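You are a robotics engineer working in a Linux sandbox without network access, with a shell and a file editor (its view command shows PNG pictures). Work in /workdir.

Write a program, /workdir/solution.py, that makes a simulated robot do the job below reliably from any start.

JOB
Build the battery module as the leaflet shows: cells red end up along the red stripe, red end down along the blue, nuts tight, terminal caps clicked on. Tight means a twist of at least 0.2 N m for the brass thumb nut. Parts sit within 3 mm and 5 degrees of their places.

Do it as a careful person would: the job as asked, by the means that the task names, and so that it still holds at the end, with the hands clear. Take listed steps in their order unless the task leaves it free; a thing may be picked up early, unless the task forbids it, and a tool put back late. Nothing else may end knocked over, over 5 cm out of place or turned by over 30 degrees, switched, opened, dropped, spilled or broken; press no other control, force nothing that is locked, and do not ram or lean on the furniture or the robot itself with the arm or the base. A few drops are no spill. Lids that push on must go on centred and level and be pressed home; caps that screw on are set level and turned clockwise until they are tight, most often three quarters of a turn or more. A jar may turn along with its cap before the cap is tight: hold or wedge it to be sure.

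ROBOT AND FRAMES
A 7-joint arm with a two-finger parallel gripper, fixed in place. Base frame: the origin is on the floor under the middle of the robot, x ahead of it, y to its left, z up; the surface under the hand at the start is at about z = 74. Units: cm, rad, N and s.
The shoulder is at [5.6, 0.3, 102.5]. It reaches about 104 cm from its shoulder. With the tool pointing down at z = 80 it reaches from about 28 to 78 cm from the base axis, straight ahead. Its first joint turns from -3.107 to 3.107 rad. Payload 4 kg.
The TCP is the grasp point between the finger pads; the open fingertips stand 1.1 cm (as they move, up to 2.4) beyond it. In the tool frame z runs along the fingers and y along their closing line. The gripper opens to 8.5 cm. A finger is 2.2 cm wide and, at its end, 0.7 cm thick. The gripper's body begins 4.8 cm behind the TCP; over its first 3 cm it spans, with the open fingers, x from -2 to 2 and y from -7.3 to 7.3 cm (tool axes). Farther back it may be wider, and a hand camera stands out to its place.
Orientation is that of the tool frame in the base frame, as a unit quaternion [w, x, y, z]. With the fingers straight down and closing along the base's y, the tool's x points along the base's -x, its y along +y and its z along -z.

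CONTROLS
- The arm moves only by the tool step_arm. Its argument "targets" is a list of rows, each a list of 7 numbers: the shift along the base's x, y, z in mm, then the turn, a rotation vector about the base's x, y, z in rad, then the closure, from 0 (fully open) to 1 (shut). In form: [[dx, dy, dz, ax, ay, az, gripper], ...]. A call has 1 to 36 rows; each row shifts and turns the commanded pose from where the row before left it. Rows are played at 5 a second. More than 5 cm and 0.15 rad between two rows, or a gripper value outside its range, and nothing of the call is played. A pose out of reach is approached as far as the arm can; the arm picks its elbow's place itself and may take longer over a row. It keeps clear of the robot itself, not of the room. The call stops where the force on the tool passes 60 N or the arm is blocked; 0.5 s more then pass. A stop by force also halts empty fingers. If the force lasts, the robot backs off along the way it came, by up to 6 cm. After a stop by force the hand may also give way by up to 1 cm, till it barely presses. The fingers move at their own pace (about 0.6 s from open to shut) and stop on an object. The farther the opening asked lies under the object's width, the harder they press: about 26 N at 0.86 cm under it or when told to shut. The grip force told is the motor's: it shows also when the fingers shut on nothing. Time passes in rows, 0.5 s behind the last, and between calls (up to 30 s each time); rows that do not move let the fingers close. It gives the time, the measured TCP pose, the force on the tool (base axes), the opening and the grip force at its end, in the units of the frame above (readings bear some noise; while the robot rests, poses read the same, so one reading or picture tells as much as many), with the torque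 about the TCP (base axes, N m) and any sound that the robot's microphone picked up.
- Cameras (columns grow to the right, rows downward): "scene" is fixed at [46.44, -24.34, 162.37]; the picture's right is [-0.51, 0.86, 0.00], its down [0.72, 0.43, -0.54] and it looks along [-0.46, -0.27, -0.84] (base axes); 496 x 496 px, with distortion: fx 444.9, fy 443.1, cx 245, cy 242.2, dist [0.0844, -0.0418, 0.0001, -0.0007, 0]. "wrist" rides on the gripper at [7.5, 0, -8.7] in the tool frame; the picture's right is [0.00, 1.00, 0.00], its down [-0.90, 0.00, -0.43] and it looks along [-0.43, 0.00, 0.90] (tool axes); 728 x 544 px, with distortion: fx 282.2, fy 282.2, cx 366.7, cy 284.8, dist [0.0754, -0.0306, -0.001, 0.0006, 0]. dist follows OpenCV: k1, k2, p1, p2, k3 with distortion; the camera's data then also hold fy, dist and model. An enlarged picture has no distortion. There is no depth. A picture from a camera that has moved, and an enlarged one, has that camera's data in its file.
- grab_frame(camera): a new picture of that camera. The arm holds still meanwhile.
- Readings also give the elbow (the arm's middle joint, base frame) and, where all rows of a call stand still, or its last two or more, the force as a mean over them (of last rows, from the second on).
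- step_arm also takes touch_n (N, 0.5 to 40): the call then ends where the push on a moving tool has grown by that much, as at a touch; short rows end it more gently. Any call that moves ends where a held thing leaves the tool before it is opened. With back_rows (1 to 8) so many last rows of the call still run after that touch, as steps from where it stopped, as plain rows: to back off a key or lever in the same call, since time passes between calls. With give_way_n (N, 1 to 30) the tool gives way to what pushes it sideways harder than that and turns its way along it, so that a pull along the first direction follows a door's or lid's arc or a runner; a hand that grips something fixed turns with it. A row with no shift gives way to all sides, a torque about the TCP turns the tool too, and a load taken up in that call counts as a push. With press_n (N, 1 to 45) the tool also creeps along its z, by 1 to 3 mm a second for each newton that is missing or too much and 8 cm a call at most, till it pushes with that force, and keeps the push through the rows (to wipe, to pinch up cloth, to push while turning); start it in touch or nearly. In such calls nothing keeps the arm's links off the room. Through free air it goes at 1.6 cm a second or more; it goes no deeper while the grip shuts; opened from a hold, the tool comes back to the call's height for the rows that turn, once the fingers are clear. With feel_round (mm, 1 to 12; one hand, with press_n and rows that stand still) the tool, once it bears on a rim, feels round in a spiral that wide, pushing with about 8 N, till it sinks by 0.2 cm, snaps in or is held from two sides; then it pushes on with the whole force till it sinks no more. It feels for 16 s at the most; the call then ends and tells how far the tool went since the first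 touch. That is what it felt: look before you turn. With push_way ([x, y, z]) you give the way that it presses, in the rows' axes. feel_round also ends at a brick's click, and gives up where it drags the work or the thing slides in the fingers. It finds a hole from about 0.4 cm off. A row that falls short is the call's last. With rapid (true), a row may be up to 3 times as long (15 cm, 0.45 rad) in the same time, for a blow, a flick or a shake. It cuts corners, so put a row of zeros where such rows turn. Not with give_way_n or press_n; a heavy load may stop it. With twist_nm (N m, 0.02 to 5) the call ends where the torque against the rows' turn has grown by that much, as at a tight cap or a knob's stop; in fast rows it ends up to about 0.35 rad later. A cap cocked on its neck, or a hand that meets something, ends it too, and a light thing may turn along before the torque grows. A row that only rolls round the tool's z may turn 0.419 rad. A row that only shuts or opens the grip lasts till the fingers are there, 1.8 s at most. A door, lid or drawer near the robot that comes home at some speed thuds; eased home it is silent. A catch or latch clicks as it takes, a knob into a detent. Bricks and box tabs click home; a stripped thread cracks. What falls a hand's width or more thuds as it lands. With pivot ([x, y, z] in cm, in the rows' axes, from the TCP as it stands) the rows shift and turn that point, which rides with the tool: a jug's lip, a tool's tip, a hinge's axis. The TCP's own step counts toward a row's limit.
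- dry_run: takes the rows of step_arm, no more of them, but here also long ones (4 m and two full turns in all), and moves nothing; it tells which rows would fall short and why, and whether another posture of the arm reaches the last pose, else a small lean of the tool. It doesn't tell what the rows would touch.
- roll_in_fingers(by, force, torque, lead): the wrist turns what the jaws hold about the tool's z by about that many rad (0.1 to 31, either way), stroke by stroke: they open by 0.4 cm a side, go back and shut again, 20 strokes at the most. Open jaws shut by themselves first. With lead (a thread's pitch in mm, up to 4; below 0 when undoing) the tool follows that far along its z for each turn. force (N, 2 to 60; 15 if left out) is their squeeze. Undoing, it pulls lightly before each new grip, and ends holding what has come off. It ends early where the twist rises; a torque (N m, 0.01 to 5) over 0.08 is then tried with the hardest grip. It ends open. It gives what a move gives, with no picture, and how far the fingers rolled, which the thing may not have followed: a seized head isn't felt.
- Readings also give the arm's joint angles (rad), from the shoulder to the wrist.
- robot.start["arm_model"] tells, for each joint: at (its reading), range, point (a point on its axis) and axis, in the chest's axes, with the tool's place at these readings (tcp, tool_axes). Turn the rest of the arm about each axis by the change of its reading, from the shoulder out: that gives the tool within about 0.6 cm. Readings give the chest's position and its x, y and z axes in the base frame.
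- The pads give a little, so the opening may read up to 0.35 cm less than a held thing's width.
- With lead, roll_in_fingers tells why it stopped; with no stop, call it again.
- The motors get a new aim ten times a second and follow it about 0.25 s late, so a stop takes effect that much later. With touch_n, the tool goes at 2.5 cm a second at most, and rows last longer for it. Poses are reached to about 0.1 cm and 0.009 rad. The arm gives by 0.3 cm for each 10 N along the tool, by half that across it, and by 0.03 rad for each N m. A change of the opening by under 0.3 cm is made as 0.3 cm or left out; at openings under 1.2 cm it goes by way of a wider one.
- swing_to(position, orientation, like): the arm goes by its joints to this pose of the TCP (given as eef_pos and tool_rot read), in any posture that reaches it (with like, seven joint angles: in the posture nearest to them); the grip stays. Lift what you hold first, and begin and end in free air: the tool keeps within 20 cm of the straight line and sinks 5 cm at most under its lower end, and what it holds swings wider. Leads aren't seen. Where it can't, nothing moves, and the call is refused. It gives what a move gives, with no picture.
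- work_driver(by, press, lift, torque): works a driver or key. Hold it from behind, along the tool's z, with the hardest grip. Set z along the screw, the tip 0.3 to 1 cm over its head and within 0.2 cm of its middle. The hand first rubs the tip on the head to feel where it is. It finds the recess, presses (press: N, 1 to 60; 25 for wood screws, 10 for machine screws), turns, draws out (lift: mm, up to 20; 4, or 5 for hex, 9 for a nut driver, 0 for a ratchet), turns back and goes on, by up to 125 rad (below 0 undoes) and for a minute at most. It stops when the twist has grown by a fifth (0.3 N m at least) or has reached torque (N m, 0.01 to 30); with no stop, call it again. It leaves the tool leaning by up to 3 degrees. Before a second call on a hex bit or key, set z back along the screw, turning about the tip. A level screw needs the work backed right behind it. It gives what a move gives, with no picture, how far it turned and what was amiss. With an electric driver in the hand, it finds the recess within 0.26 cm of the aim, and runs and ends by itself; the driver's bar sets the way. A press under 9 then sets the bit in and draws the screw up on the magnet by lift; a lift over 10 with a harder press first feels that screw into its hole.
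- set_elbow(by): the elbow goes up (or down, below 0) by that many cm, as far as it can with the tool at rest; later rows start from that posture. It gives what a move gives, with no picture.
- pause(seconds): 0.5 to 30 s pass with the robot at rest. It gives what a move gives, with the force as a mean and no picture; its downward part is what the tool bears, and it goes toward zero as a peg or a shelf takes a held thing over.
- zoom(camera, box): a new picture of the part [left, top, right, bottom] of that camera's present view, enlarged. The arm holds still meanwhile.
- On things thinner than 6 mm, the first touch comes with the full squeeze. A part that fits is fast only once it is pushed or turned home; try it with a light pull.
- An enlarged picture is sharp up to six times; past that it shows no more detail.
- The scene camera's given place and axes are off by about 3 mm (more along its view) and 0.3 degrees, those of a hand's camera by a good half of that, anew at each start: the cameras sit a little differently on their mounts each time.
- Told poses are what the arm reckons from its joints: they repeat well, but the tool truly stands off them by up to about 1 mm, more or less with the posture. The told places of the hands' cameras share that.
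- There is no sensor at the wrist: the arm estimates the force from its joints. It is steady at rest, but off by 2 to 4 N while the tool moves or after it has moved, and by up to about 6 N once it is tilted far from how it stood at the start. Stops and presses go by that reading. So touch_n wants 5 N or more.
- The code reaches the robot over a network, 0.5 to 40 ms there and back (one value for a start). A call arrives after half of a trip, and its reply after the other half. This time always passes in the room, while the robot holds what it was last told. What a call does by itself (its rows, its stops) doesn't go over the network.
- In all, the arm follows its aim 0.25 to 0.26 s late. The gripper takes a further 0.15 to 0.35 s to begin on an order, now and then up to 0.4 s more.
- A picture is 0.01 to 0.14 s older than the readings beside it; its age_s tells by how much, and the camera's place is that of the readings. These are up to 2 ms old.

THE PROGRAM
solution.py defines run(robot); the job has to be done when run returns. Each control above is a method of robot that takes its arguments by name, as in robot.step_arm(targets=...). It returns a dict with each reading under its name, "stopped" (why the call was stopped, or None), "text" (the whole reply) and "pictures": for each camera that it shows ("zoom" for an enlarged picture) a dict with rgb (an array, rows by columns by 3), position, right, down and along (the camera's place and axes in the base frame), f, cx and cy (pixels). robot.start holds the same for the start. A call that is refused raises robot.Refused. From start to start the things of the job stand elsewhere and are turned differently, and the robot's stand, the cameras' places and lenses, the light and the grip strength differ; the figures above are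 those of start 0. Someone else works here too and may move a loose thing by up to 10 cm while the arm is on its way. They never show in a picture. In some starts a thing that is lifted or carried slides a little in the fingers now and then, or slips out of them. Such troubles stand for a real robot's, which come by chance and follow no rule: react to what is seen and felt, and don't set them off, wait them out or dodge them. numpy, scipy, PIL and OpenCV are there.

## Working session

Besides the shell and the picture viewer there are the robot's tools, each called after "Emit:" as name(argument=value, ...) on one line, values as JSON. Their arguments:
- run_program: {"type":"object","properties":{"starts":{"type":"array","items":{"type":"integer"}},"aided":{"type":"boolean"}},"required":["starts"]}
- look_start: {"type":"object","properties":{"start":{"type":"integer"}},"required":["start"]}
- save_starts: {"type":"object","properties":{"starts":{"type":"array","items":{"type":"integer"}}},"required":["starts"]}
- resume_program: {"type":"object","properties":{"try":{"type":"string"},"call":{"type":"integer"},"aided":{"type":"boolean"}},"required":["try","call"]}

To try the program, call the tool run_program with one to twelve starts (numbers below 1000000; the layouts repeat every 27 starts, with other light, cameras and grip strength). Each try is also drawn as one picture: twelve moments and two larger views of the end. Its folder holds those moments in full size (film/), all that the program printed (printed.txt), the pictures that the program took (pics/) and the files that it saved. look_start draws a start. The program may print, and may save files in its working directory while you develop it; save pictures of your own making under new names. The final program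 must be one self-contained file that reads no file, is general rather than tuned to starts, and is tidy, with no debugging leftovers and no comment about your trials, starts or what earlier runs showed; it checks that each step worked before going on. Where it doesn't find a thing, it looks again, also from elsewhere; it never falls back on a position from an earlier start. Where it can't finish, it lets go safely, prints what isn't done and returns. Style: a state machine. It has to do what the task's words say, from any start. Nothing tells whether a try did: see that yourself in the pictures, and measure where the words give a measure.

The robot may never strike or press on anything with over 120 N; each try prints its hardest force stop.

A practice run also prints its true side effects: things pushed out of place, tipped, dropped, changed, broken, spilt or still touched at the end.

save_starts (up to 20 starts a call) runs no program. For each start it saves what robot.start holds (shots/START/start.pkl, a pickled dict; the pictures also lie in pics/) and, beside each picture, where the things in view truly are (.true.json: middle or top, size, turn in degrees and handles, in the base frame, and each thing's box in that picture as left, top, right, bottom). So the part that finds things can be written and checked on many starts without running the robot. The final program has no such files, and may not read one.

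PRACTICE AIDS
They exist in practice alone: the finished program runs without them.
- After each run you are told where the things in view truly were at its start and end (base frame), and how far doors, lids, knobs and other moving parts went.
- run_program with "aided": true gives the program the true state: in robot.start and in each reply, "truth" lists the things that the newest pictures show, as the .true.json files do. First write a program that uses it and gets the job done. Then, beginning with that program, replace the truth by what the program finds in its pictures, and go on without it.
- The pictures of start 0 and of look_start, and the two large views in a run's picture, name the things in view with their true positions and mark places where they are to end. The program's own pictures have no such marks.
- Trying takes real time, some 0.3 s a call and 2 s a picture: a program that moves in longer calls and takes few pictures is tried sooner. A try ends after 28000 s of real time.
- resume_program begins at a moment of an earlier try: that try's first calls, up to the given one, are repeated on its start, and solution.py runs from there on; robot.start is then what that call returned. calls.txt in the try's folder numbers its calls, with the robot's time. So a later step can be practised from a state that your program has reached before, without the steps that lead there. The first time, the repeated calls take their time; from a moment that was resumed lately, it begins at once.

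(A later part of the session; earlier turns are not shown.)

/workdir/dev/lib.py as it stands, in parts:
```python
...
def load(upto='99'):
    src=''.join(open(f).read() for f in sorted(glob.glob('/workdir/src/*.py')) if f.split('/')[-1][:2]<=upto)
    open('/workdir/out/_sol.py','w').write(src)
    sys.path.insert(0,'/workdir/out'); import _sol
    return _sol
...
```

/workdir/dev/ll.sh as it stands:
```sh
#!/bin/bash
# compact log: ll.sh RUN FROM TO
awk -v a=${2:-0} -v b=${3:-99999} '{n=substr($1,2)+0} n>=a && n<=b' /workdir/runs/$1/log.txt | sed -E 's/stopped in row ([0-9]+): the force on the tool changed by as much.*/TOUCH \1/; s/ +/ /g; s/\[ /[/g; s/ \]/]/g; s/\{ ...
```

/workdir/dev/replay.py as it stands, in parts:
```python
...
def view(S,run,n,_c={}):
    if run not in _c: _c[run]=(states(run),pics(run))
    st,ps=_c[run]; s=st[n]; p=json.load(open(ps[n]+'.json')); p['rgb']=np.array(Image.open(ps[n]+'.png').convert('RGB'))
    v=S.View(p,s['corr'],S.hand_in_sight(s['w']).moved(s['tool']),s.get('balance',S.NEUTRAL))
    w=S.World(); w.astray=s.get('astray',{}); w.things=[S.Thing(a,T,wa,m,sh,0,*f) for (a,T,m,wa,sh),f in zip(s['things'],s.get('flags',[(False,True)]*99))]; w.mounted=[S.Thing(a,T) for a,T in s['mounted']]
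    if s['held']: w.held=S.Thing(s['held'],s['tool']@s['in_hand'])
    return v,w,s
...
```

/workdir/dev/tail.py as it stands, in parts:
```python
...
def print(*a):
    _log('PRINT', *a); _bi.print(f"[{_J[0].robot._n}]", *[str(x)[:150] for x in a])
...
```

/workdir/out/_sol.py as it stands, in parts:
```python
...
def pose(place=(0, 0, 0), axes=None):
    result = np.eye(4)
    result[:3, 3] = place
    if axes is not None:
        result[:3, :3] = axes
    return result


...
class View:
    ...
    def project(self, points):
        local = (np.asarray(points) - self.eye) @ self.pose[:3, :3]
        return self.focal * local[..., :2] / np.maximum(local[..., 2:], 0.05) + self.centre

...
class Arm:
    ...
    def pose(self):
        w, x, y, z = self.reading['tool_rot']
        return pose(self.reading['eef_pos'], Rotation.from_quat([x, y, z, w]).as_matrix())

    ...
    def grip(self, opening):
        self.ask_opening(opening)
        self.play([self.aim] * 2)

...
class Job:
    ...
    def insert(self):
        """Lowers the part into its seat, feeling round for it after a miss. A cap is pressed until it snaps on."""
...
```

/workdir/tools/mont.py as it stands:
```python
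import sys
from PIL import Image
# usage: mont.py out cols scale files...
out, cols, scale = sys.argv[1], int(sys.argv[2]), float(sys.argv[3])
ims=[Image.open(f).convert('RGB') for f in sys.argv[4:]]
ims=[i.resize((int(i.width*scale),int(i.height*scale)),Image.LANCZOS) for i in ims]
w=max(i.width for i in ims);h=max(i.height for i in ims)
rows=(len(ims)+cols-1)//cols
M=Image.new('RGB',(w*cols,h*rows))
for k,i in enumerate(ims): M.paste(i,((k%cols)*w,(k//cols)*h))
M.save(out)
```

```bash
cd /workdir
W=230 dev/ll.sh 017_start34 352 430
```

```text
[352 798s] 7r [0.003 -0.008 -3.233] T9 p [72.47, -12.18, 87.56] F [-0.3, -0.2, 1.3] w 3.76 j37 -0.0 0.5 
[353 800s] fit 353 module sup 0.80 sh 0.72 d [0.001 -0.018 -0.006] r [0.001 -0. 0.002] at [65.252 -14.671 73.994]
[354 800s] 3r [-0.009 -0.014 0.] p [72.47, -12.18, 87.6] F [-0.4, -0.2, 1.5] w 3.76 j37 -0.0 0.5 
[355 801s] 4r [-0.016 -0.019 -1.816] T9 p [72.43, -12.14, 85.77] F [-0.5, -0.2, 1.2] w 3.76 j37 -0.0 0.5 
[356 802s] roll_in_fingers {'by': 15.0, 'force': 15, 'lead': 1.0, 'torque': 0.32} p [72.45, -12.19, 85.51] F [-0.5, -0.9, 0.4] w 3.8 j37 0.1 -0.3 the twist at the wrist rose to the torque asked for {'fingers rolled': 13.107, 'stro
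[356 870s] STATE verify tightening of the second nut
[357 870s] 2r [0. 0. 3.772] p [72.44, -12.22, 89.36] F [0.8, 0.4, 0.7] w 3.8 j37 0.1 -0.3 
[358 870s] 2r [0. 0. 0.] p [72.46, -12.19, 89.31] F [0.8, 0.5, 0.9] w 3.8 j37 0.1 -0.3 
[359 871s] set_elbow {'by': 30} p [72.46, -12.19, 89.32] F [0.8, 0.4, 0.9] w 3.8 j37 0.1 -0.3 
[360 872s] 2r [0. 0. 0.] p [72.46, -12.19, 89.33] F [0.8, 0.5, 0.8] w 8.53 j37 0.1 -0.3 
[361 874s] update 361 0.5s
[361 874s] fit 361 module sup 0.73 sh 0.83 d [-0.007 0.003 -0.004] r [0.001 0.001 0.] at [65.269 -14.631 73.996]
[361 874s] fit 361 nut sup 0.88 sh 1.00 d [0.037 -0.01 0.057] r [0.008 0. -0.] at [72.512 -12.217 83.1]
[361 874s] STATE choose tightening of the first nut
[361 874s] STATE tighten tightening of the first nut
[362 874s] 18r [-14.385 -4.875 1.479] p [58.04, -17.05, 90.83] F [1.0, 0.1, 1.3] w 8.53 j37 0.5 -1.7 
[363 879s] update 363 0.5s
[364 879s] 3r [0.018 -0.007 0.] p [58.05, -17.06, 90.79] F [0.8, 0.1, 1.5] w 3.76 j37 0.5 -1.7 
[365 881s] 7r [0.013 -0.002 -3.203] T9 p [58.05, -17.07, 87.58] F [0.9, -0.1, 1.5] w 3.76 j37 0.5 -1.7 
[366 882s] fit 366 module sup 0.77 sh 0.62 d [-0.01 -0.05 0.072] r [0. 0.001 -0.001] at [65.266 -14.684 74.072]
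[367 882s] 3r [0. -0.043 0.] p [58.03, -17.07, 87.56] F [0.6, -0.1, 1.5] w 3.76 j37 0.5 -1.7 
[368 884s] 4r [0.023 -0.019 -1.7] T9 p [58.08, -17.09, 85.83] F [0.6, -0.3, 1.1] w 3.76 j37 0.5 -1.7 
[369 885s] roll_in_fingers {'by': 15.0, 'force': 15, 'lead': 1.0, 'torque': 0.32} p [58.06, -17.06, 85.82] F [-0.2, -0.5, 0.2] w 3.8 j37 0.4 -1.3 it turns too hard, or the strokes slip, at about 0.24 N m {'fingers rolled': 5.55, '
[369 927s] PRINT Setback in tighten: the nut did not come tight
[369 927s] STATE recover tightening of the first nut
[370 927s] 1r [0. 0. 1.958] p [58.05, -17.03, 87.74] F [-0.3, 0.4, 0.3] w 3.8 j37 0.4 -1.3 
[371 928s] 2r [0. 0. 0.] p [58.05, -17.07, 87.79] F [-0.6, 0.7, 0.6] w 3.8 j37 0.4 -1.2 
[372 929s] set_elbow {'by': 30} p [58.08, -17.07, 87.81] F [-0.3, 0.4, 0.4] w 3.8 j37 0.1 -1.4 
[373 930s] 2r [0. 0. 0.] p [58.08, -17.07, 87.82] F [-0.4, 0.4, 0.3] w 8.53 j37 0.1 -1.4 
[374 932s] update 374 0.5s
[374 932s] STATE choose tightening of the first nut
[374 932s] STATE tighten tightening of the first nut
[375 932s] 6r [0.008 -0.005 2.99] p [58.09, -17.02, 90.78] F [-0.4, -0.1, 0.8] w 8.53 j37 0.3 -1.8 
[376 934s] update 376 0.5s
[377 934s] 3r [-0.001 -0.027 0.] p [58.04, -17.11, 90.77] F [-1.0, -0.1, 0.6] w 3.76 j37 0.3 -1.8 
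[378 936s] 7r [0.024 0.018 -3.18] T9 p [58.09, -17.08, 87.6] F [-0.8, 0.8, 1.2] w 3.76 j37 0.3 -1.8 
[379 938s] fit 379 module sup 0.78 sh 0.62 d [-0.032 -0.043 0.034] r [0. 0.001 -0.001] at [65.258 -14.689 74.034]
[380 938s] 3r [-0.024 -0.04 0.] p [58.09, -17.09, 87.65] F [-0.8, 0.8, 1.2] w 3.76 j37 0.3 -1.8 
[381 939s] 4r [-0.013 -0.013 -1.786] T9 p [58.01, -17.16, 85.83] F [-0.3, -0.6, 1.0] w 3.76 j37 0.3 -1.8 
[382 941s] roll_in_fingers {'by': 15.0, 'force': 15, 'lead': 1.0, 'torque': 0.32} p [57.97, -17.09, 85.91] F [-0.2, -0.6, -0.3] w 3.92 j37 0.8 -2.9 {'fingers rolled': 13.963, 'strokes': 5} 
[383 1013s] roll_in_fingers {'by': 15.0, 'force': 15, 'lead': 1.0, 'torque': 0.32} p [58.03, -17.0, 86.02] F [-0.4, 0.8, 0.4] w 4.0 j37 0.9 -2.8 {'fingers rolled': 10.472, 'strokes': 7} 
[384 1088s] roll_in_fingers {'by': 15.0, 'force': 15, 'lead': 1.0, 'torque': 0.32} p [58.05, -17.01, 86.06] F [-0.2, -0.2, 1.0] w 3.96 j37 0.9 -2.8 {'fingers rolled': 9.442, 'strokes': 6} 
[384 1148s] PRINT Setback in tighten: the nut did not come tight
[384 1148s] STATE recover tightening of the first nut
[385 1148s] 1r [0. 0. 1.699] p [58.0, -16.99, 87.79] F [-0.6, 0.3, 0.1] w 3.96 j37 0.9 -2.8 
[386 1149s] 14r [0. 0. 0.] p [58.04, -17.06, 87.78] F [0.0, 0.1, 0.3] w 3.96 j37 0.5 -1.4 
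[387 1152s] set_elbow {'by': 30} p [58.04, -17.02, 87.76] F [0.3, 0.7, 0.5] w 3.96 j37 0.4 -1.5 
[388 1153s] 2r [0. 0. 0.] p [58.04, -17.01, 87.77] F [0.3, 0.6, 0.5] w 8.48 j37 0.4 -1.5 
[389 1155s] update 389 0.4s
[389 1155s] STATE choose tightening of the first nut
[389 1155s] STATE tighten tightening of the first nut
[390 1155s] 3r [0.006 -0.037 3.04] p [57.99, -17.01, 90.81] F [-0.2, 0.4, 0.0] w 8.48 j37 0.5 -1.7 
[391 1156s] update 391 0.4s
[392 1156s] 3r [0.028 -0.024 0.] p [58.0, -17.04, 90.79] F [0.0, 0.1, 0.0] w 3.84 j37 0.5 -1.7 
[393 1158s] 7r [0.023 -0.009 -3.198] T9 p [58.08, -17.03, 87.5] F [0.7, 0.6, 0.7] w 3.84 j37 0.5 -1.7 
[394 1160s] fit 394 module sup 0.78 sh 0.62 d [-0.065 -0.007 0.031] r [0. 0.001 0.] at [65.191 -14.662 74.031]
[395 1160s] 3r [-0.058 -0.008 0.] p [58.02, -17.11, 87.6] F [0.7, 0.9, 0.4] w 3.84 j37 0.5 -1.7 
[396 1161s] 4r [-0.016 0.022 -1.765] T9 p [58.0, -17.07, 85.77] F [0.1, 0.9, 0.9] w 3.84 j37 0.4 -1.7 
[397 1162s] roll_in_fingers {'by': 15.0, 'force': 15, 'lead': 1.0, 'torque': 0.32} p [58.05, -17.03, 85.86] F [0.1, 0.2, 0.5] w 3.8 j37 0.9 -2.8 {'fingers rolled': 13.963, 'strokes': 5} 
[398 1235s] roll_in_fingers {'by': 15.0, 'force': 15, 'lead': 1.0, 'torque': 0.32} p [58.04, -17.05, 85.86] F [0.3, 0.2, 0.4] w 3.8 j37 0.3 -0.9 the twist at the wrist rose to the torque asked for {'fingers rolled': 3.351, 'stroke
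[398 1286s] STATE verify tightening of the first nut
[399 1286s] 2r [0. 0. 3.408] p [57.97, -17.07, 89.28] F [-0.2, -0.3, 1.2] w 3.8 j37 0.3 -0.9 
[400 1287s] 2r [0. 0. 0.] p [57.98, -17.08, 89.24] F [-0.2, -0.3, 1.2] w 3.8 j37 0.3 -0.9 
[401 1288s] set_elbow {'by': 30} p [57.98, -17.08, 89.25] F [-0.2, -0.3, 1.2] w 3.8 j37 0.3 -0.9 
[402 1288s] 2r [0. 0. 0.] p [57.98, -17.08, 89.25] F [-0.1, -0.3, 1.2] w 8.53 j37 0.3 -0.9 
[403 1290s] update 403 0.4s
[403 1290s] fit 403 module sup 0.75 sh 0.99 d [-0.007 -0.009 0.018] r [-0. 0. 0.] at [65.218 -14.611 74.018]
[403 1290s] fit 403 nut sup 0.85 sh 1.00 d [-0.004 -0.034 0.09] r [0.007 0. -0.] at [58.003 -17.034 83.162]
[403 1290s] STATE choose red cap
[403 1290s] STATE choose_grip red cap
[403 1290s] STATE approach red cap
[404 1290s] 4r [2.757 -9.612 -4.45] p [60.75, -26.69, 84.8] F [0.4, 0.0, 1.3] w 8.53 j37 0.3 -0.7 
[405 1292s] update 405 0.3s
[405 1292s] STATE approach red cap
[405 1292s] STATE take red cap
[405 1292s] plan red cap mounts cost 1.07 w 1.5 open 2.9 z [-0. -0. -1.] way [0. 0. 1.] c [0. 0. 0.9]
[406 1292s] 4r [0.041 0.013 -3.606] p [60.9, -26.67, 81.21] F [0.3, -0.6, 0.9] w 2.84 j37 0.3 -0.7 
[407 1294s] 10r [-0.057 -0.004 -4.508] T9 p [60.78, -26.69, 76.7] F [-0.5, 0.4, 0.9] w 2.84 j37 0.3 -0.7 
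[408 1297s] fit 408 red cap sup 0.20 sh 1.00 d [0.201 -0.339 -0.] r [-0. -0. 0.] at [60.986 -27.018 74.]
[409 1297s] 2r [0. 0. 4.5] p [60.75, -26.65, 81.32] F [-0.2, -0.4, -0.4] w 2.84 j37 0.3 -0.7 
[409 1298s] PRINT Setback in take: the part is not between the fingers
[409 1298s] STATE recover red cap
[410 1298s] 3r [0. 0. 6.676] p [60.7, -26.62, 87.88] F [-0.3, 0.1, 0.5] w 2.84 j37 0.3 -0.7 
[411 1299s] 2r [0. 0. 0.] p [60.75, -26.69, 87.96] F [-0.4, -0.4, 0.9] w 8.53 j37 0.3 -0.7 
[412 1300s] update 412 0.7s gone ['red cap[60.8 -26.7]'] new ['red cap[68. -23.7]'] missing {} red cap[68. -23.7 74.7]?z[0. -0. 1.]m2.19
[412 1300s] STATE choose red cap
[412 1300s] STATE examine red cap
[413 1300s] 5r [7.052 4.219 -4.557] p [67.75, -22.45, 83.3] F [0.3, 0.8, 1.6] w 8.53 j37 0.2 -0.9 
[414 1303s] update 414 0.6s red cap[68. -23.8 74.7]?z[0. -0. 1.]m2.19
[415 1303s] pinpoint 415 1.1s red cap ['[67.98 -23.8 74.78] askew True z[-0. 0.02 -1.] x[-0.74 -0.67 -0.01] merit 2.27 sup 0.95']
[415 1303s] STATE choose red cap
[415 1303s] STATE choose_grip red cap
[415 1303s] STATE approach red cap
[416 1303s] 11r [-0.267 -2.605 1.491] p [67.53, -25.0, 84.9] F [0.3, -0.9, 1.1] w 8.53 j37 0.1 -1.2 
[417 1309s] update 417 0.4s red cap[68. -23.8 74.8]Az[-0. 0.02 -1.]m2.39
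[417 1309s] STATE approach red cap
[417 1309s] STATE take red cap
[417 1309s] plan red cap to [47. -25.7 75.1] side [-0.9 0.44 0.] cost 15.22 w 1.5 open 2.9 z [0.21 0.54 -0.82] way [0. 0. 1.] c [0. 0. 0.29]
[418 1309s] 4r [-0.012 -0.022 -3.449] p [67.52, -25.09, 81.41] F [0.7, 0.0, 1.3] w 2.88 j37 0.1 -1.1 
[419 1312s] 10r [-0.007 0.023 -4.505] T9 p [67.52, -25.03, 76.89] F [0.3, 0.0, 2.4] w 2.88 j37 0.1 -1.1 
[420 1315s] fit 420 red cap sup 0.96 sh 1.00 d [0. -0.005 0.198] r [-0.069 -0.002 -0.006] at [68.051 -23.644 75.382]
[421 1315s] 1r [0.078 0.187 0.] p [67.58, -24.84, 76.93] F [0.5, -0.7, 2.0] w 2.88 j37 0.1 -1.1 
[422 1316s] 2r [0. 0. 0.] p [67.58, -24.84, 76.94] F [0.5, -0.6, 2.1] w 1.48 j37 0.1 -1.1 
[423 1317s] 10r [0. 0. 5.] T14 p [67.65, -24.92, 81.99] F [0.8, -0.6, 1.2] w 1.48 j37 0.1 -1.1 
[423 1320s] STATE set_down red cap
[423 1320s] plan red cap to [47. -25.7 75.1] side [-0.9 0.44 0.] cost 15.22 w 1.5 open 2.9 z [0.21 0.54 -0.82] way [0. 0. 1.] c [0. 0. 0.29]
[424 1320s] 36r [-18.468 -2.489 2.685] p [50.43, -27.35, 84.66] F [0.1, 0.0, 2.5] w 0.56 j37 -0.5 1.7 stopped in row 34: the held thing left the tool; the commanded pose is now the measured one 
[424 1327s] PRINT Setback in set_down: stopped in row 34: the held thing left the tool; the commanded pose is now the measured one
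[424 1327s] STATE recover red cap
[425 1327s] 2r [0. 0. 3.505] p [50.47, -27.35, 88.15] F [0.5, -0.7, 1.3] w 0.56 j37 -0.5 1.7 
[426 1328s] 2r [0. 0. 0.] p [50.48, -27.33, 88.18] F [0.4, -0.6, 1.4] w 8.53 j37 -0.5 1.7 
[427 1330s] update 427 1.1s gone [] new ['red cap[46.6 -25.3]'] missing {} red cap[46.6 -25.3 74.7]?z[-0. 0. 1.]m2.15
[427 1330s] STATE choose red cap
[427 1330s] STATE examine red cap
[428 1330s] 20r [-8.811 2.258 -6.269] p [41.62, -25.05, 81.89] F [0.1, -1.3, 0.3] w 8.53 j37 -0.1 0.9 
[429 1335s] update 429 0.4s red cap[46.7 -25.3 74.7]?z[-0. 0. 1.]m2.14
[430 1335s] pinpoint 430 1.0s red cap ['[46.64 -25.34 74.9] askew True z[-0.06 0.02 -1.] x[-0.43 0.9 0.04] merit 2.30 sup 0.98']
[430 1335s] STATE choose red cap
[430 1335s] STATE choose_grip red cap
[430 1335s] STATE approach red cap
```

```bash
cd /workdir && for r in runs/013_* runs/017_*; do echo $r; grep "roll_in_fingers.*torque" $r/log.txt | sed -E 's/.*torque.: ([0-9.]+)\} p \[[^]]*, ([0-9.]+)\] F \[[^]]*\] w/  z \2 w/' | cut -c1-170; done
```

```text
runs/013_start1
  z 85.51 w 3.76 j37 0.5 -1.7 the twist at the wrist rose to the torque asked for  {'fingers rolled': 13.003, 'strokes': 7} 
  z 85.61 w 3.8 j37 0.2 -1.0 it turns too hard, or the strokes slip, at about 0.28 N m  {'fingers rolled': 5.986, 'strokes': 5} 
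  z 85.61 w 3.8 j37 0.2 0.1 the twist at the wrist rose to the torque asked for  {'fingers rolled': 11.921, 'strokes': 8} 
runs/013_start11
  z 85.55 w 3.8 j37 0.5 -1.7 the twist at the wrist rose to the torque asked for  {'fingers rolled': 13.596, 'strokes': 6} 
  z 85.59 w 3.87 j37 0.7 -2.8   {'fingers rolled': 11.345, 'strokes': 9} 
  z 85.51 w 3.87 j37 0.6 -2.5   {'fingers rolled': 9.721, 'strokes': 5} 
  z 85.5 w 3.8 j37 -0.1 0.9 the twist at the wrist rose to the torque asked for  {'fingers rolled': 5.725, 'strokes': 5} 
runs/013_start12
runs/013_start13
runs/013_start27
  z 85.51 w 3.81 j37 0.6 -2.0 the twist at the wrist rose to the torque asked for  {'fingers rolled': 13.142, 'strokes': 7} 
  z 85.59 w 3.89 j37 0.7 -2.3 the twist at the wrist rose to the torque asked for  {'fingers rolled': 7.33, 'strokes': 7} 
runs/013_start29
  z 85.52 w 3.76 j37 0.4 -1.7 the twist at the wrist rose to the torque asked for  {'fingers rolled': 12.427, 'strokes': 6} 
  z 85.78 w 3.8 j37 0.2 -0.2 the twist at the wrist rose to the torque asked for  {'fingers rolled': 7.732, 'strokes': 5} 
runs/013_start30
  z 85.49 w 3.76 j37 0.4 -1.1 the twist at the wrist rose to the torque asked for  {'fingers rolled': 13.282, 'strokes': 7} 
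  z 85.73 w 3.88 j37 0.6 -2.3 the twist at the wrist rose to the torque asked for  {'fingers rolled': 6.877, 'strokes': 7} 
runs/013_start34
runs/013_start4
  z 85.5 w 3.77 j37 0.2 -0.8 the twist at the wrist rose to the torque asked for  {'fingers rolled': 13.282, 'strokes': 7} 
  z 85.62 w 3.77 j37 0.1 -0.1 the twist at the wrist rose to the torque asked for  {'fingers rolled': 7.819, 'strokes': 7} 
runs/013_start5
  z 85.53 w 3.72 j37 -0.1 0.7 the twist at the wrist rose to the torque asked for  {'fingers rolled': 13.142, 'strokes': 7} 
  z 85.77 w 3.76 j37 0.1 -0.4 the twist at the wrist rose to the torque asked for  {'fingers rolled': 7.627, 'strokes': 8} 
runs/013_start6
  z 85.53 w 3.76 j37 0.2 -0.9 the twist at the wrist rose to the torque asked for  {'fingers rolled': 13.282, 'strokes': 8} 
  z 85.59 w 3.76 j37 0.3 -0.7 the twist at the wrist rose to the torque asked for  {'fingers rolled': 8.011, 'strokes': 8} 
runs/013_start8
  z 85.53 w 3.82 j37 0.3 -0.8 the twist at the wrist rose to the torque asked for  {'fingers rolled': 13.352, 'strokes': 7} 
  z 85.63 w 3.74 j37 0.3 -0.8 the twist at the wrist rose to the torque asked for  {'fingers rolled': 8.081, 'strokes': 8} 
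runs/017_start12
  z 85.53 w 3.81 j37 0.2 -0.8 the twist at the wrist rose to the torque asked for  {'fingers rolled': 13.579, 'strokes': 7} 
  z 85.63 w 3.76 j37 0.2 -0.8 the twist at the wrist rose to the torque asked for  {'fingers rolled': 8.081, 'strokes': 7} 
runs/017_start13
runs/017_start29
  z 85.58 w 3.76 j37 0.4 -2.2 the twist at the wrist rose to the torque asked for  {'fingers rolled': 12.776, 'strokes': 6} 
  z 85.66 w 3.88 j37 0.1 0.1 the twist at the wrist rose to the torque asked for  {'fingers rolled': 8.447, 'strokes': 7} 
runs/017_start34
  z 85.51 w 3.8 j37 0.1 -0.3 the twist at the wrist rose to the torque asked for  {'fingers rolled': 13.107, 'strokes': 7} 
  z 85.82 w 3.8 j37 0.4 -1.3 it turns too hard, or the strokes slip, at about 0.24 N m  {'fingers rolled': 5.55, 'strokes': 4} 
  z 85.91 w 3.92 j37 0.8 -2.9   {'fingers rolled': 13.963, 'strokes': 5} 
  z 86.02 w 4.0 j37 0.9 -2.8   {'fingers rolled': 10.472, 'strokes': 7} 
  z 86.06 w 3.96 j37 0.9 -2.8   {'fingers rolled': 9.442, 'strokes': 6} 
  z 85.86 w 3.8 j37 0.9 -2.8   {'fingers rolled': 13.963, 'strokes': 5} 
  z 85.86 w 3.8 j37 0.3 -0.9 the twist at the wrist rose to the torque asked for  {'fingers rolled': 3.351, 'strokes': 5} 
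```

```bash
cd /workdir && python tools/mont.py out/m.png 3 0.7 runs/017_start34/v0415.jpg runs/017_start34/v0430.jpg runs/017_start34/v0408.jpg $(ls runs/017_start34/v05*.jpg | sed -n '1p;2p;3p'); W=250 dev/ll.sh 017_start34 430 545 | grep -v ' [0-9]*r \['
```

```text
[430 1335s] pinpoint 430 1.0s red cap ['[46.64 -25.34 74.9] askew True z[-0.06 0.02 -1.] x[-0.43 0.9 0.04] merit 2.30 sup 0.98']
[430 1335s] STATE choose red cap
[430 1335s] STATE choose_grip red cap
[430 1335s] STATE approach red cap
[432 1345s] update 432 0.5s red cap[46.6 -25.3 74.9]Az[-0.06 0.02 -1.]m2.40
[432 1345s] STATE approach red cap
[432 1345s] STATE take red cap
[432 1345s] plan red cap to [42.7 -28.6 75.1] side [-0.27 0.96 0.] cost 14.77 w 1.5 open 2.9 z [0.56 0.13 -0.82] way [0. 0. 1.] c [0. 0. 0.34]
[438 1354s] STATE set_down red cap
[438 1354s] plan red cap to [42.7 -28.6 75.1] side [-0.27 0.96 0.] cost 14.77 w 1.5 open 2.9 z [0.56 0.13 -0.82] way [0. 0. 1.] c [0. 0. 0.34]
[441 1366s] update 441 0.4s
[447 1375s] update 447 0.8s red cap[42.8 -28.4 75.5]A?z[0.33 0.93 0.18]m2.40
[447 1375s] STATE choose red cap
[447 1375s] STATE examine red cap
[449 1378s] update 449 0.6s red cap[42.9 -28.3 74.7]A?z[0.35 0.94 0.05]m2.40
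[450 1378s] pinpoint 450 1.2s red cap ['[42.88 -28.36 74.78] askew True z[0.34 0.94 0.04] x[-0.92 0.35 -0.18] merit 2.28 sup 0.96']
[450 1378s] STATE choose red cap
[450 1378s] STATE choose_grip red cap
[450 1378s] STATE approach red cap
[452 1386s] update 452 0.3s red cap[42.9 -28.4 74.8]Az[0.34 0.94 0.04]m2.30
[452 1386s] STATE approach red cap
[452 1386s] STATE take red cap
[452 1386s] plan red cap to [43. -33. 74.3] side [-0. -0. -1.] cost 11.17 w 1.5 open 2.9 z [-0.2 -0.54 -0.82] way [0. 0. 1.] c [0. 0. 1.01]
[458 1396s] STATE set_down red cap
[458 1396s] plan red cap to [43. -33. 74.3] side [-0. -0. -1.] cost 11.17 w 1.5 open 2.9 z [-0.2 -0.54 -0.82] way [0. 0. 1.] c [0. 0. 1.01]
[460 1401s] update 460 0.4s
[466 1410s] update 466 0.5s
[466 1410s] STATE choose red cap
[466 1410s] STATE choose_grip red cap
[466 1410s] STATE approach red cap
[468 1415s] update 468 0.3s
[468 1415s] STATE approach red cap
[468 1415s] STATE take red cap
[468 1415s] plan red cap mounts cost 1.00 w 1.5 open 2.9 z [-0. -0. -1.] way [0. 0. 1.] c [0. 0. 0.9]
[473 1422s] STATE bring red cap
[475 1425s] update 475 0.3s
[475 1425s] STATE align red cap
[481 1430s] STATE insert red cap
[482 1433s] STATE release red cap
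[482 1433s] left -0.12 in hand [0.026 0.012 2.649] [0.003 0. -1.]
[483 1434s] STATE verify red cap
[486 1436s] update 486 0.2s
[486 1436s] STATE choose black cap
[486 1436s] STATE choose_grip black cap
[486 1436s] STATE approach black cap
[488 1440s] update 488 0.2s
[488 1440s] STATE approach black cap
[488 1440s] STATE take black cap
[488 1440s] plan black cap mounts cost 0.98 w 1.5 open 2.9 z [-0. 0. -1.] way [0. 0. 1.] c [0. 0. 0.9]
[493 1447s] STATE bring black cap
[494 1448s] PRINT Setback in bring: stopped in row 7: the held thing left the tool; the commanded pose is now the measured one
[494 1448s] STATE recover black cap
[496 1450s] update 496 0.6s gone [] new [] missing {'black cap': 1}
[496 1450s] STATE choose black cap
[498 1452s] update 498 0.7s gone [] new ['black cap[56.2 -13.5]'] missing {} black cap[56.2 -13.5 81.2]A?z[-0.52 0.19 0.83]m1.80
[498 1452s] STATE choose black cap
[498 1452s] STATE examine black cap
[500 1456s] update 500 0.9s gone ['black cap[56.2 -13.5]'] new ['black cap[58. -13.]'] missing {} black cap[58. -13. 76.7]A?z[-0.2 0.9 -0.39]m1.74
[500 1456s] STATE choose black cap
[500 1456s] STATE examine black cap
[502 1463s] update 502 0.9s black cap[57.9 -12.7 76.]A?z[-0.51 0.75 -0.42]m1.77
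[503 1463s] pinpoint 503 1.3s black cap ['[57.71 -13.18 75.44] askew True z[0.99 -0.05 -0.09] x[0.05 1. 0.04] merit 2.02 sup 0.79']
[503 1463s] STATE choose black cap
[503 1463s] STATE choose_grip black cap
[503 1463s] STATE make_room black cap
[503 1463s] PRINT Setback in make_room: no grip was found for the black cap
[503 1463s] STATE recover black cap
[506 1468s] update 506 0.8s black cap[57.7 -13.2 75.4]A?z[0.99 -0.05 -0.09]m2.02
[506 1468s] STATE choose black cap
[506 1468s] STATE examine black cap
[509 1480s] update 509 0.9s black cap[57.7 -13.2 75.4]A?z[0.99 -0.05 -0.09]m2.02
[510 1480s] pinpoint 510 1.3s black cap ['[58.15 -12.59 75.62] askew True z[1. 0.02 -0.05] x[-0.02 1. 0.04] merit 1.84 sup 0.89']
[510 1480s] STATE choose black cap
[510 1480s] STATE choose_grip black cap
[510 1480s] STATE make_room black cap
[510 1480s] PRINT Setback in make_room: no grip was found for the black cap
[510 1480s] STATE recover black cap
[513 1485s] update 513 0.8s black cap[57.8 -12.9 76.]A?z[-0.06 0.91 0.42]m1.93
[513 1485s] STATE choose black cap
[513 1485s] STATE examine black cap
[516 1495s] update 516 1.0s gone ['black cap[57.8 -12.9]'] new ['black cap[57.2 -10.5]'] missing {} black cap[57.2 -10.5 78.9]A?z[-0.21 0.61 0.76]m1.92
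[517 1495s] pinpoint 517 1.2s black cap ['[57.98 -12.93 75.76] askew True z[0.01 -0.76 0.65] x[0.98 0.15 0.15] merit 1.82 sup 0.62']
[517 1495s] STATE choose black cap
[517 1495s] STATE choose_grip black cap
[517 1495s] STATE make_room black cap
[517 1495s] PRINT Setback in make_room: no grip was found for the black cap
[517 1495s] STATE recover black cap
[520 1503s] update 520 1.0s black cap[58. -12.9 75.8]A?z[0.01 -0.76 0.65]m2.16
[520 1503s] STATE choose black cap
[520 1503s] STATE examine black cap
[523 1514s] update 523 0.7s black cap[58. -12.9 75.8]A?z[0.01 -0.76 0.65]m1.86
[524 1514s] pinpoint 524 1.2s black cap ['[58.95 -18.55 78.42] askew True z[0.77 -0.51 -0.39] x[0.52 0.85 -0.1] merit 1.59 sup 0.48']
[524 1514s] STATE choose black cap
[524 1514s] STATE choose_grip black cap
[524 1514s] STATE make_room black cap
[524 1514s] PRINT Setback in make_room: no grip was found for the black cap
[524 1514s] STATE recover black cap
[527 1519s] update 527 0.8s gone ['black cap[59. -18.5]'] new ['black cap[57.5 -13.5]'] missing {} black cap[57.5 -13.5 77.9]A?z[-0.81 -0.11 0.57]m1.68
[527 1519s] STATE choose black cap
[527 1519s] STATE examine black cap
[529 1524s] update 529 0.8s gone ['black cap[57.5 -13.5]'] new ['black cap[58.4 -12.7]'] missing {} black cap[58.4 -12.7 77.7]A?z[0.3 0.08 0.95]m1.94
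[530 1524s] pinpoint 530 1.2s black cap ['[57.68 -12.77 76.01] askew True z[-0.37 -0.02 -0.93] x[-0.51 -0.83 0.22] merit 2.07 sup 0.75']
[530 1524s] STATE choose black cap
[530 1524s] STATE choose_grip black cap
[530 1524s] STATE approach black cap
[532 1534s] update 532 0.4s black cap[57.7 -12.8 76.]Az[-0.37 -0.02 -0.93]m2.07
[532 1534s] STATE approach black cap
[532 1534s] STATE take black cap
[532 1534s] plan black cap to [53.1 -2.7 75.] side [0.14 -0.99 0.] cost 17.10 w 1.5 open 2.9 z [0.43 -0.59 -0.68] way [-0.43 0.59 0.68] c [0. 0. 0.39]
[539 1545s] PRINT Setback in take: the fingers closed to 0.52 cm, not on the part
[539 1545s] STATE recover black cap
[542 1548s] update 542 0.9s black cap[57.3 -12.4 76.2]A?z[-0.38 -0.29 -0.88]m2.06
[542 1548s] STATE choose black cap
[542 1548s] STATE examine black cap
[545 1559s] update 545 0.9s black cap[57.3 -12.4 76.2]A?z[-0.38 -0.29 -0.88]m2.05
```

View /workdir/out/m.png

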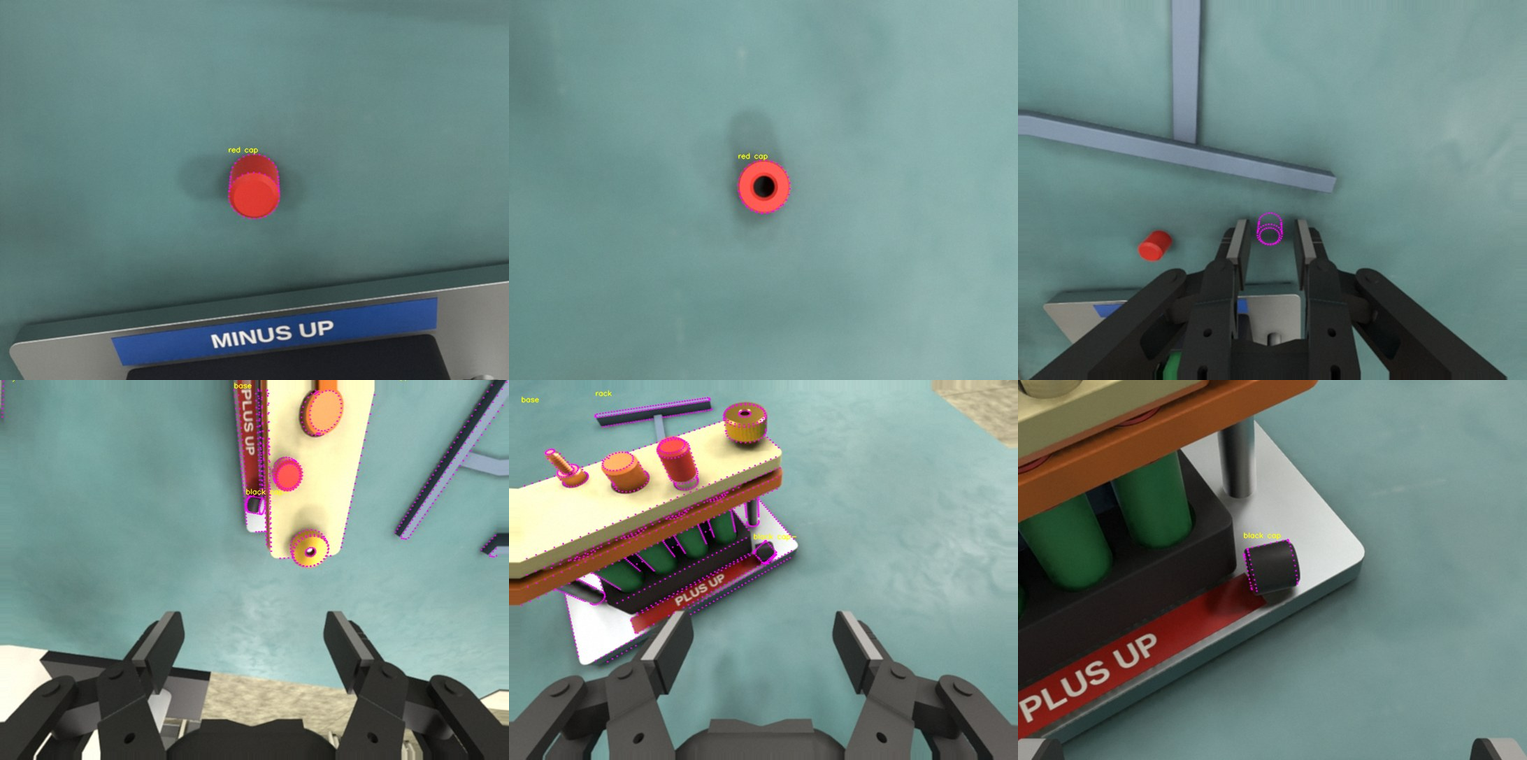

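```bash
cd /workdir && cat > out/t.py <<'E'
import sys; sys.path.insert(0,'dev')
from lib import *; import replay as R
S=load()
run='runs/017_start34'
ims=[]
for n,c in ((430,(46.64,-25.34,74.9)),(450,(42.88,-28.36,74.78)),(415,(68,-23.8,74.75)),(503,(58.2,-12.8,75.9)),(510,(58.2,-12.8,75.9)),(517,(58.2,-12.8,75.9)),(524,(58.2,-12.8,75.9)),(530,(58.2,-12.8,75.9))):
    v,w,s=R.view(S,run,n); u=v.project(np.array(c)); k=v.focal/np.linalg.norm(v.eye-c); print(n,u,k,v.eye)
    ims.append(cv2.resize(cv2.getRectSubPix(v.rgb,(130,130),tuple(map(float,u))),None,fx=3,fy=3,interpolation=cv2.INTER_CUBIC))
    if n==430:
        P=cv2.warpPolar(v.rgb,(60,90),tuple(map(float,u)),60,cv2.INTER_LINEAR); k=v.focal/((np.array([46.64,-25.34,75.5])-v.eye)@v.pose[:3,2])
        for r in range(8,44,2): print(round(r/k,2),P[:,r].mean(0).round())
cv2.imwrite('out/m.png',np.vstack([np.hstack(ims[:4]),np.hstack(ims[4:])]).clip(0,255).astype(np.uint8)[...,::-1])
E
python out/t.py
```

```text
430 [363.99531246 268.12568093] 46.51167807496922 [ 46.7534027  -25.39394061  92.01782092]
0.16 [21. 17. 16.]
0.2 [24. 19. 19.]
0.24 [32. 19. 18.]
0.29 [79. 26. 23.]
0.33 [160.  42.  36.]
0.37 [220.  59.  50.]
0.41 [246.  77.  69.]
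0.45 [253.  89.  82.]
0.49 [255.  93.  85.]
0.53 [255.  93.  86.]
0.57 [255.  93.  86.]
0.61 [254.  93.  85.]
0.65 [255.  93.  86.]
0.69 [245.  88.  81.]
0.73 [206.  94.  89.]
0.77 [147. 105. 100.]
0.82 [113. 119. 116.]
0.86 [101. 125. 122.]
450 [368.29698062 273.73696273] 43.80370599424435 [ 41.5560464  -38.70408456  89.56691665]
415 [362.32218415 264.79700734] 45.85405198013704 [ 69.05949748 -31.42990986  90.24098868]
503 [346.52419651 272.66478251] 44.549050000128766 [60.3158255  -3.10624313 90.74644334]
510 [366.84764959 238.94030656] 35.8019249211208 [ 47.8744291  -23.47062624  92.43704027]
517 [349.39344856 269.67918601] 35.791667668859624 [53.7548862   0.68573315 93.00592006]
524 [361.53606423 254.09313729] 45.71780341182806 [ 50.95335723 -20.48746836  89.6763626 ]
530 [368.39590776 246.60866394] 33.43559488524064 [ 65.87677721 -11.23485897  98.37135556]
```

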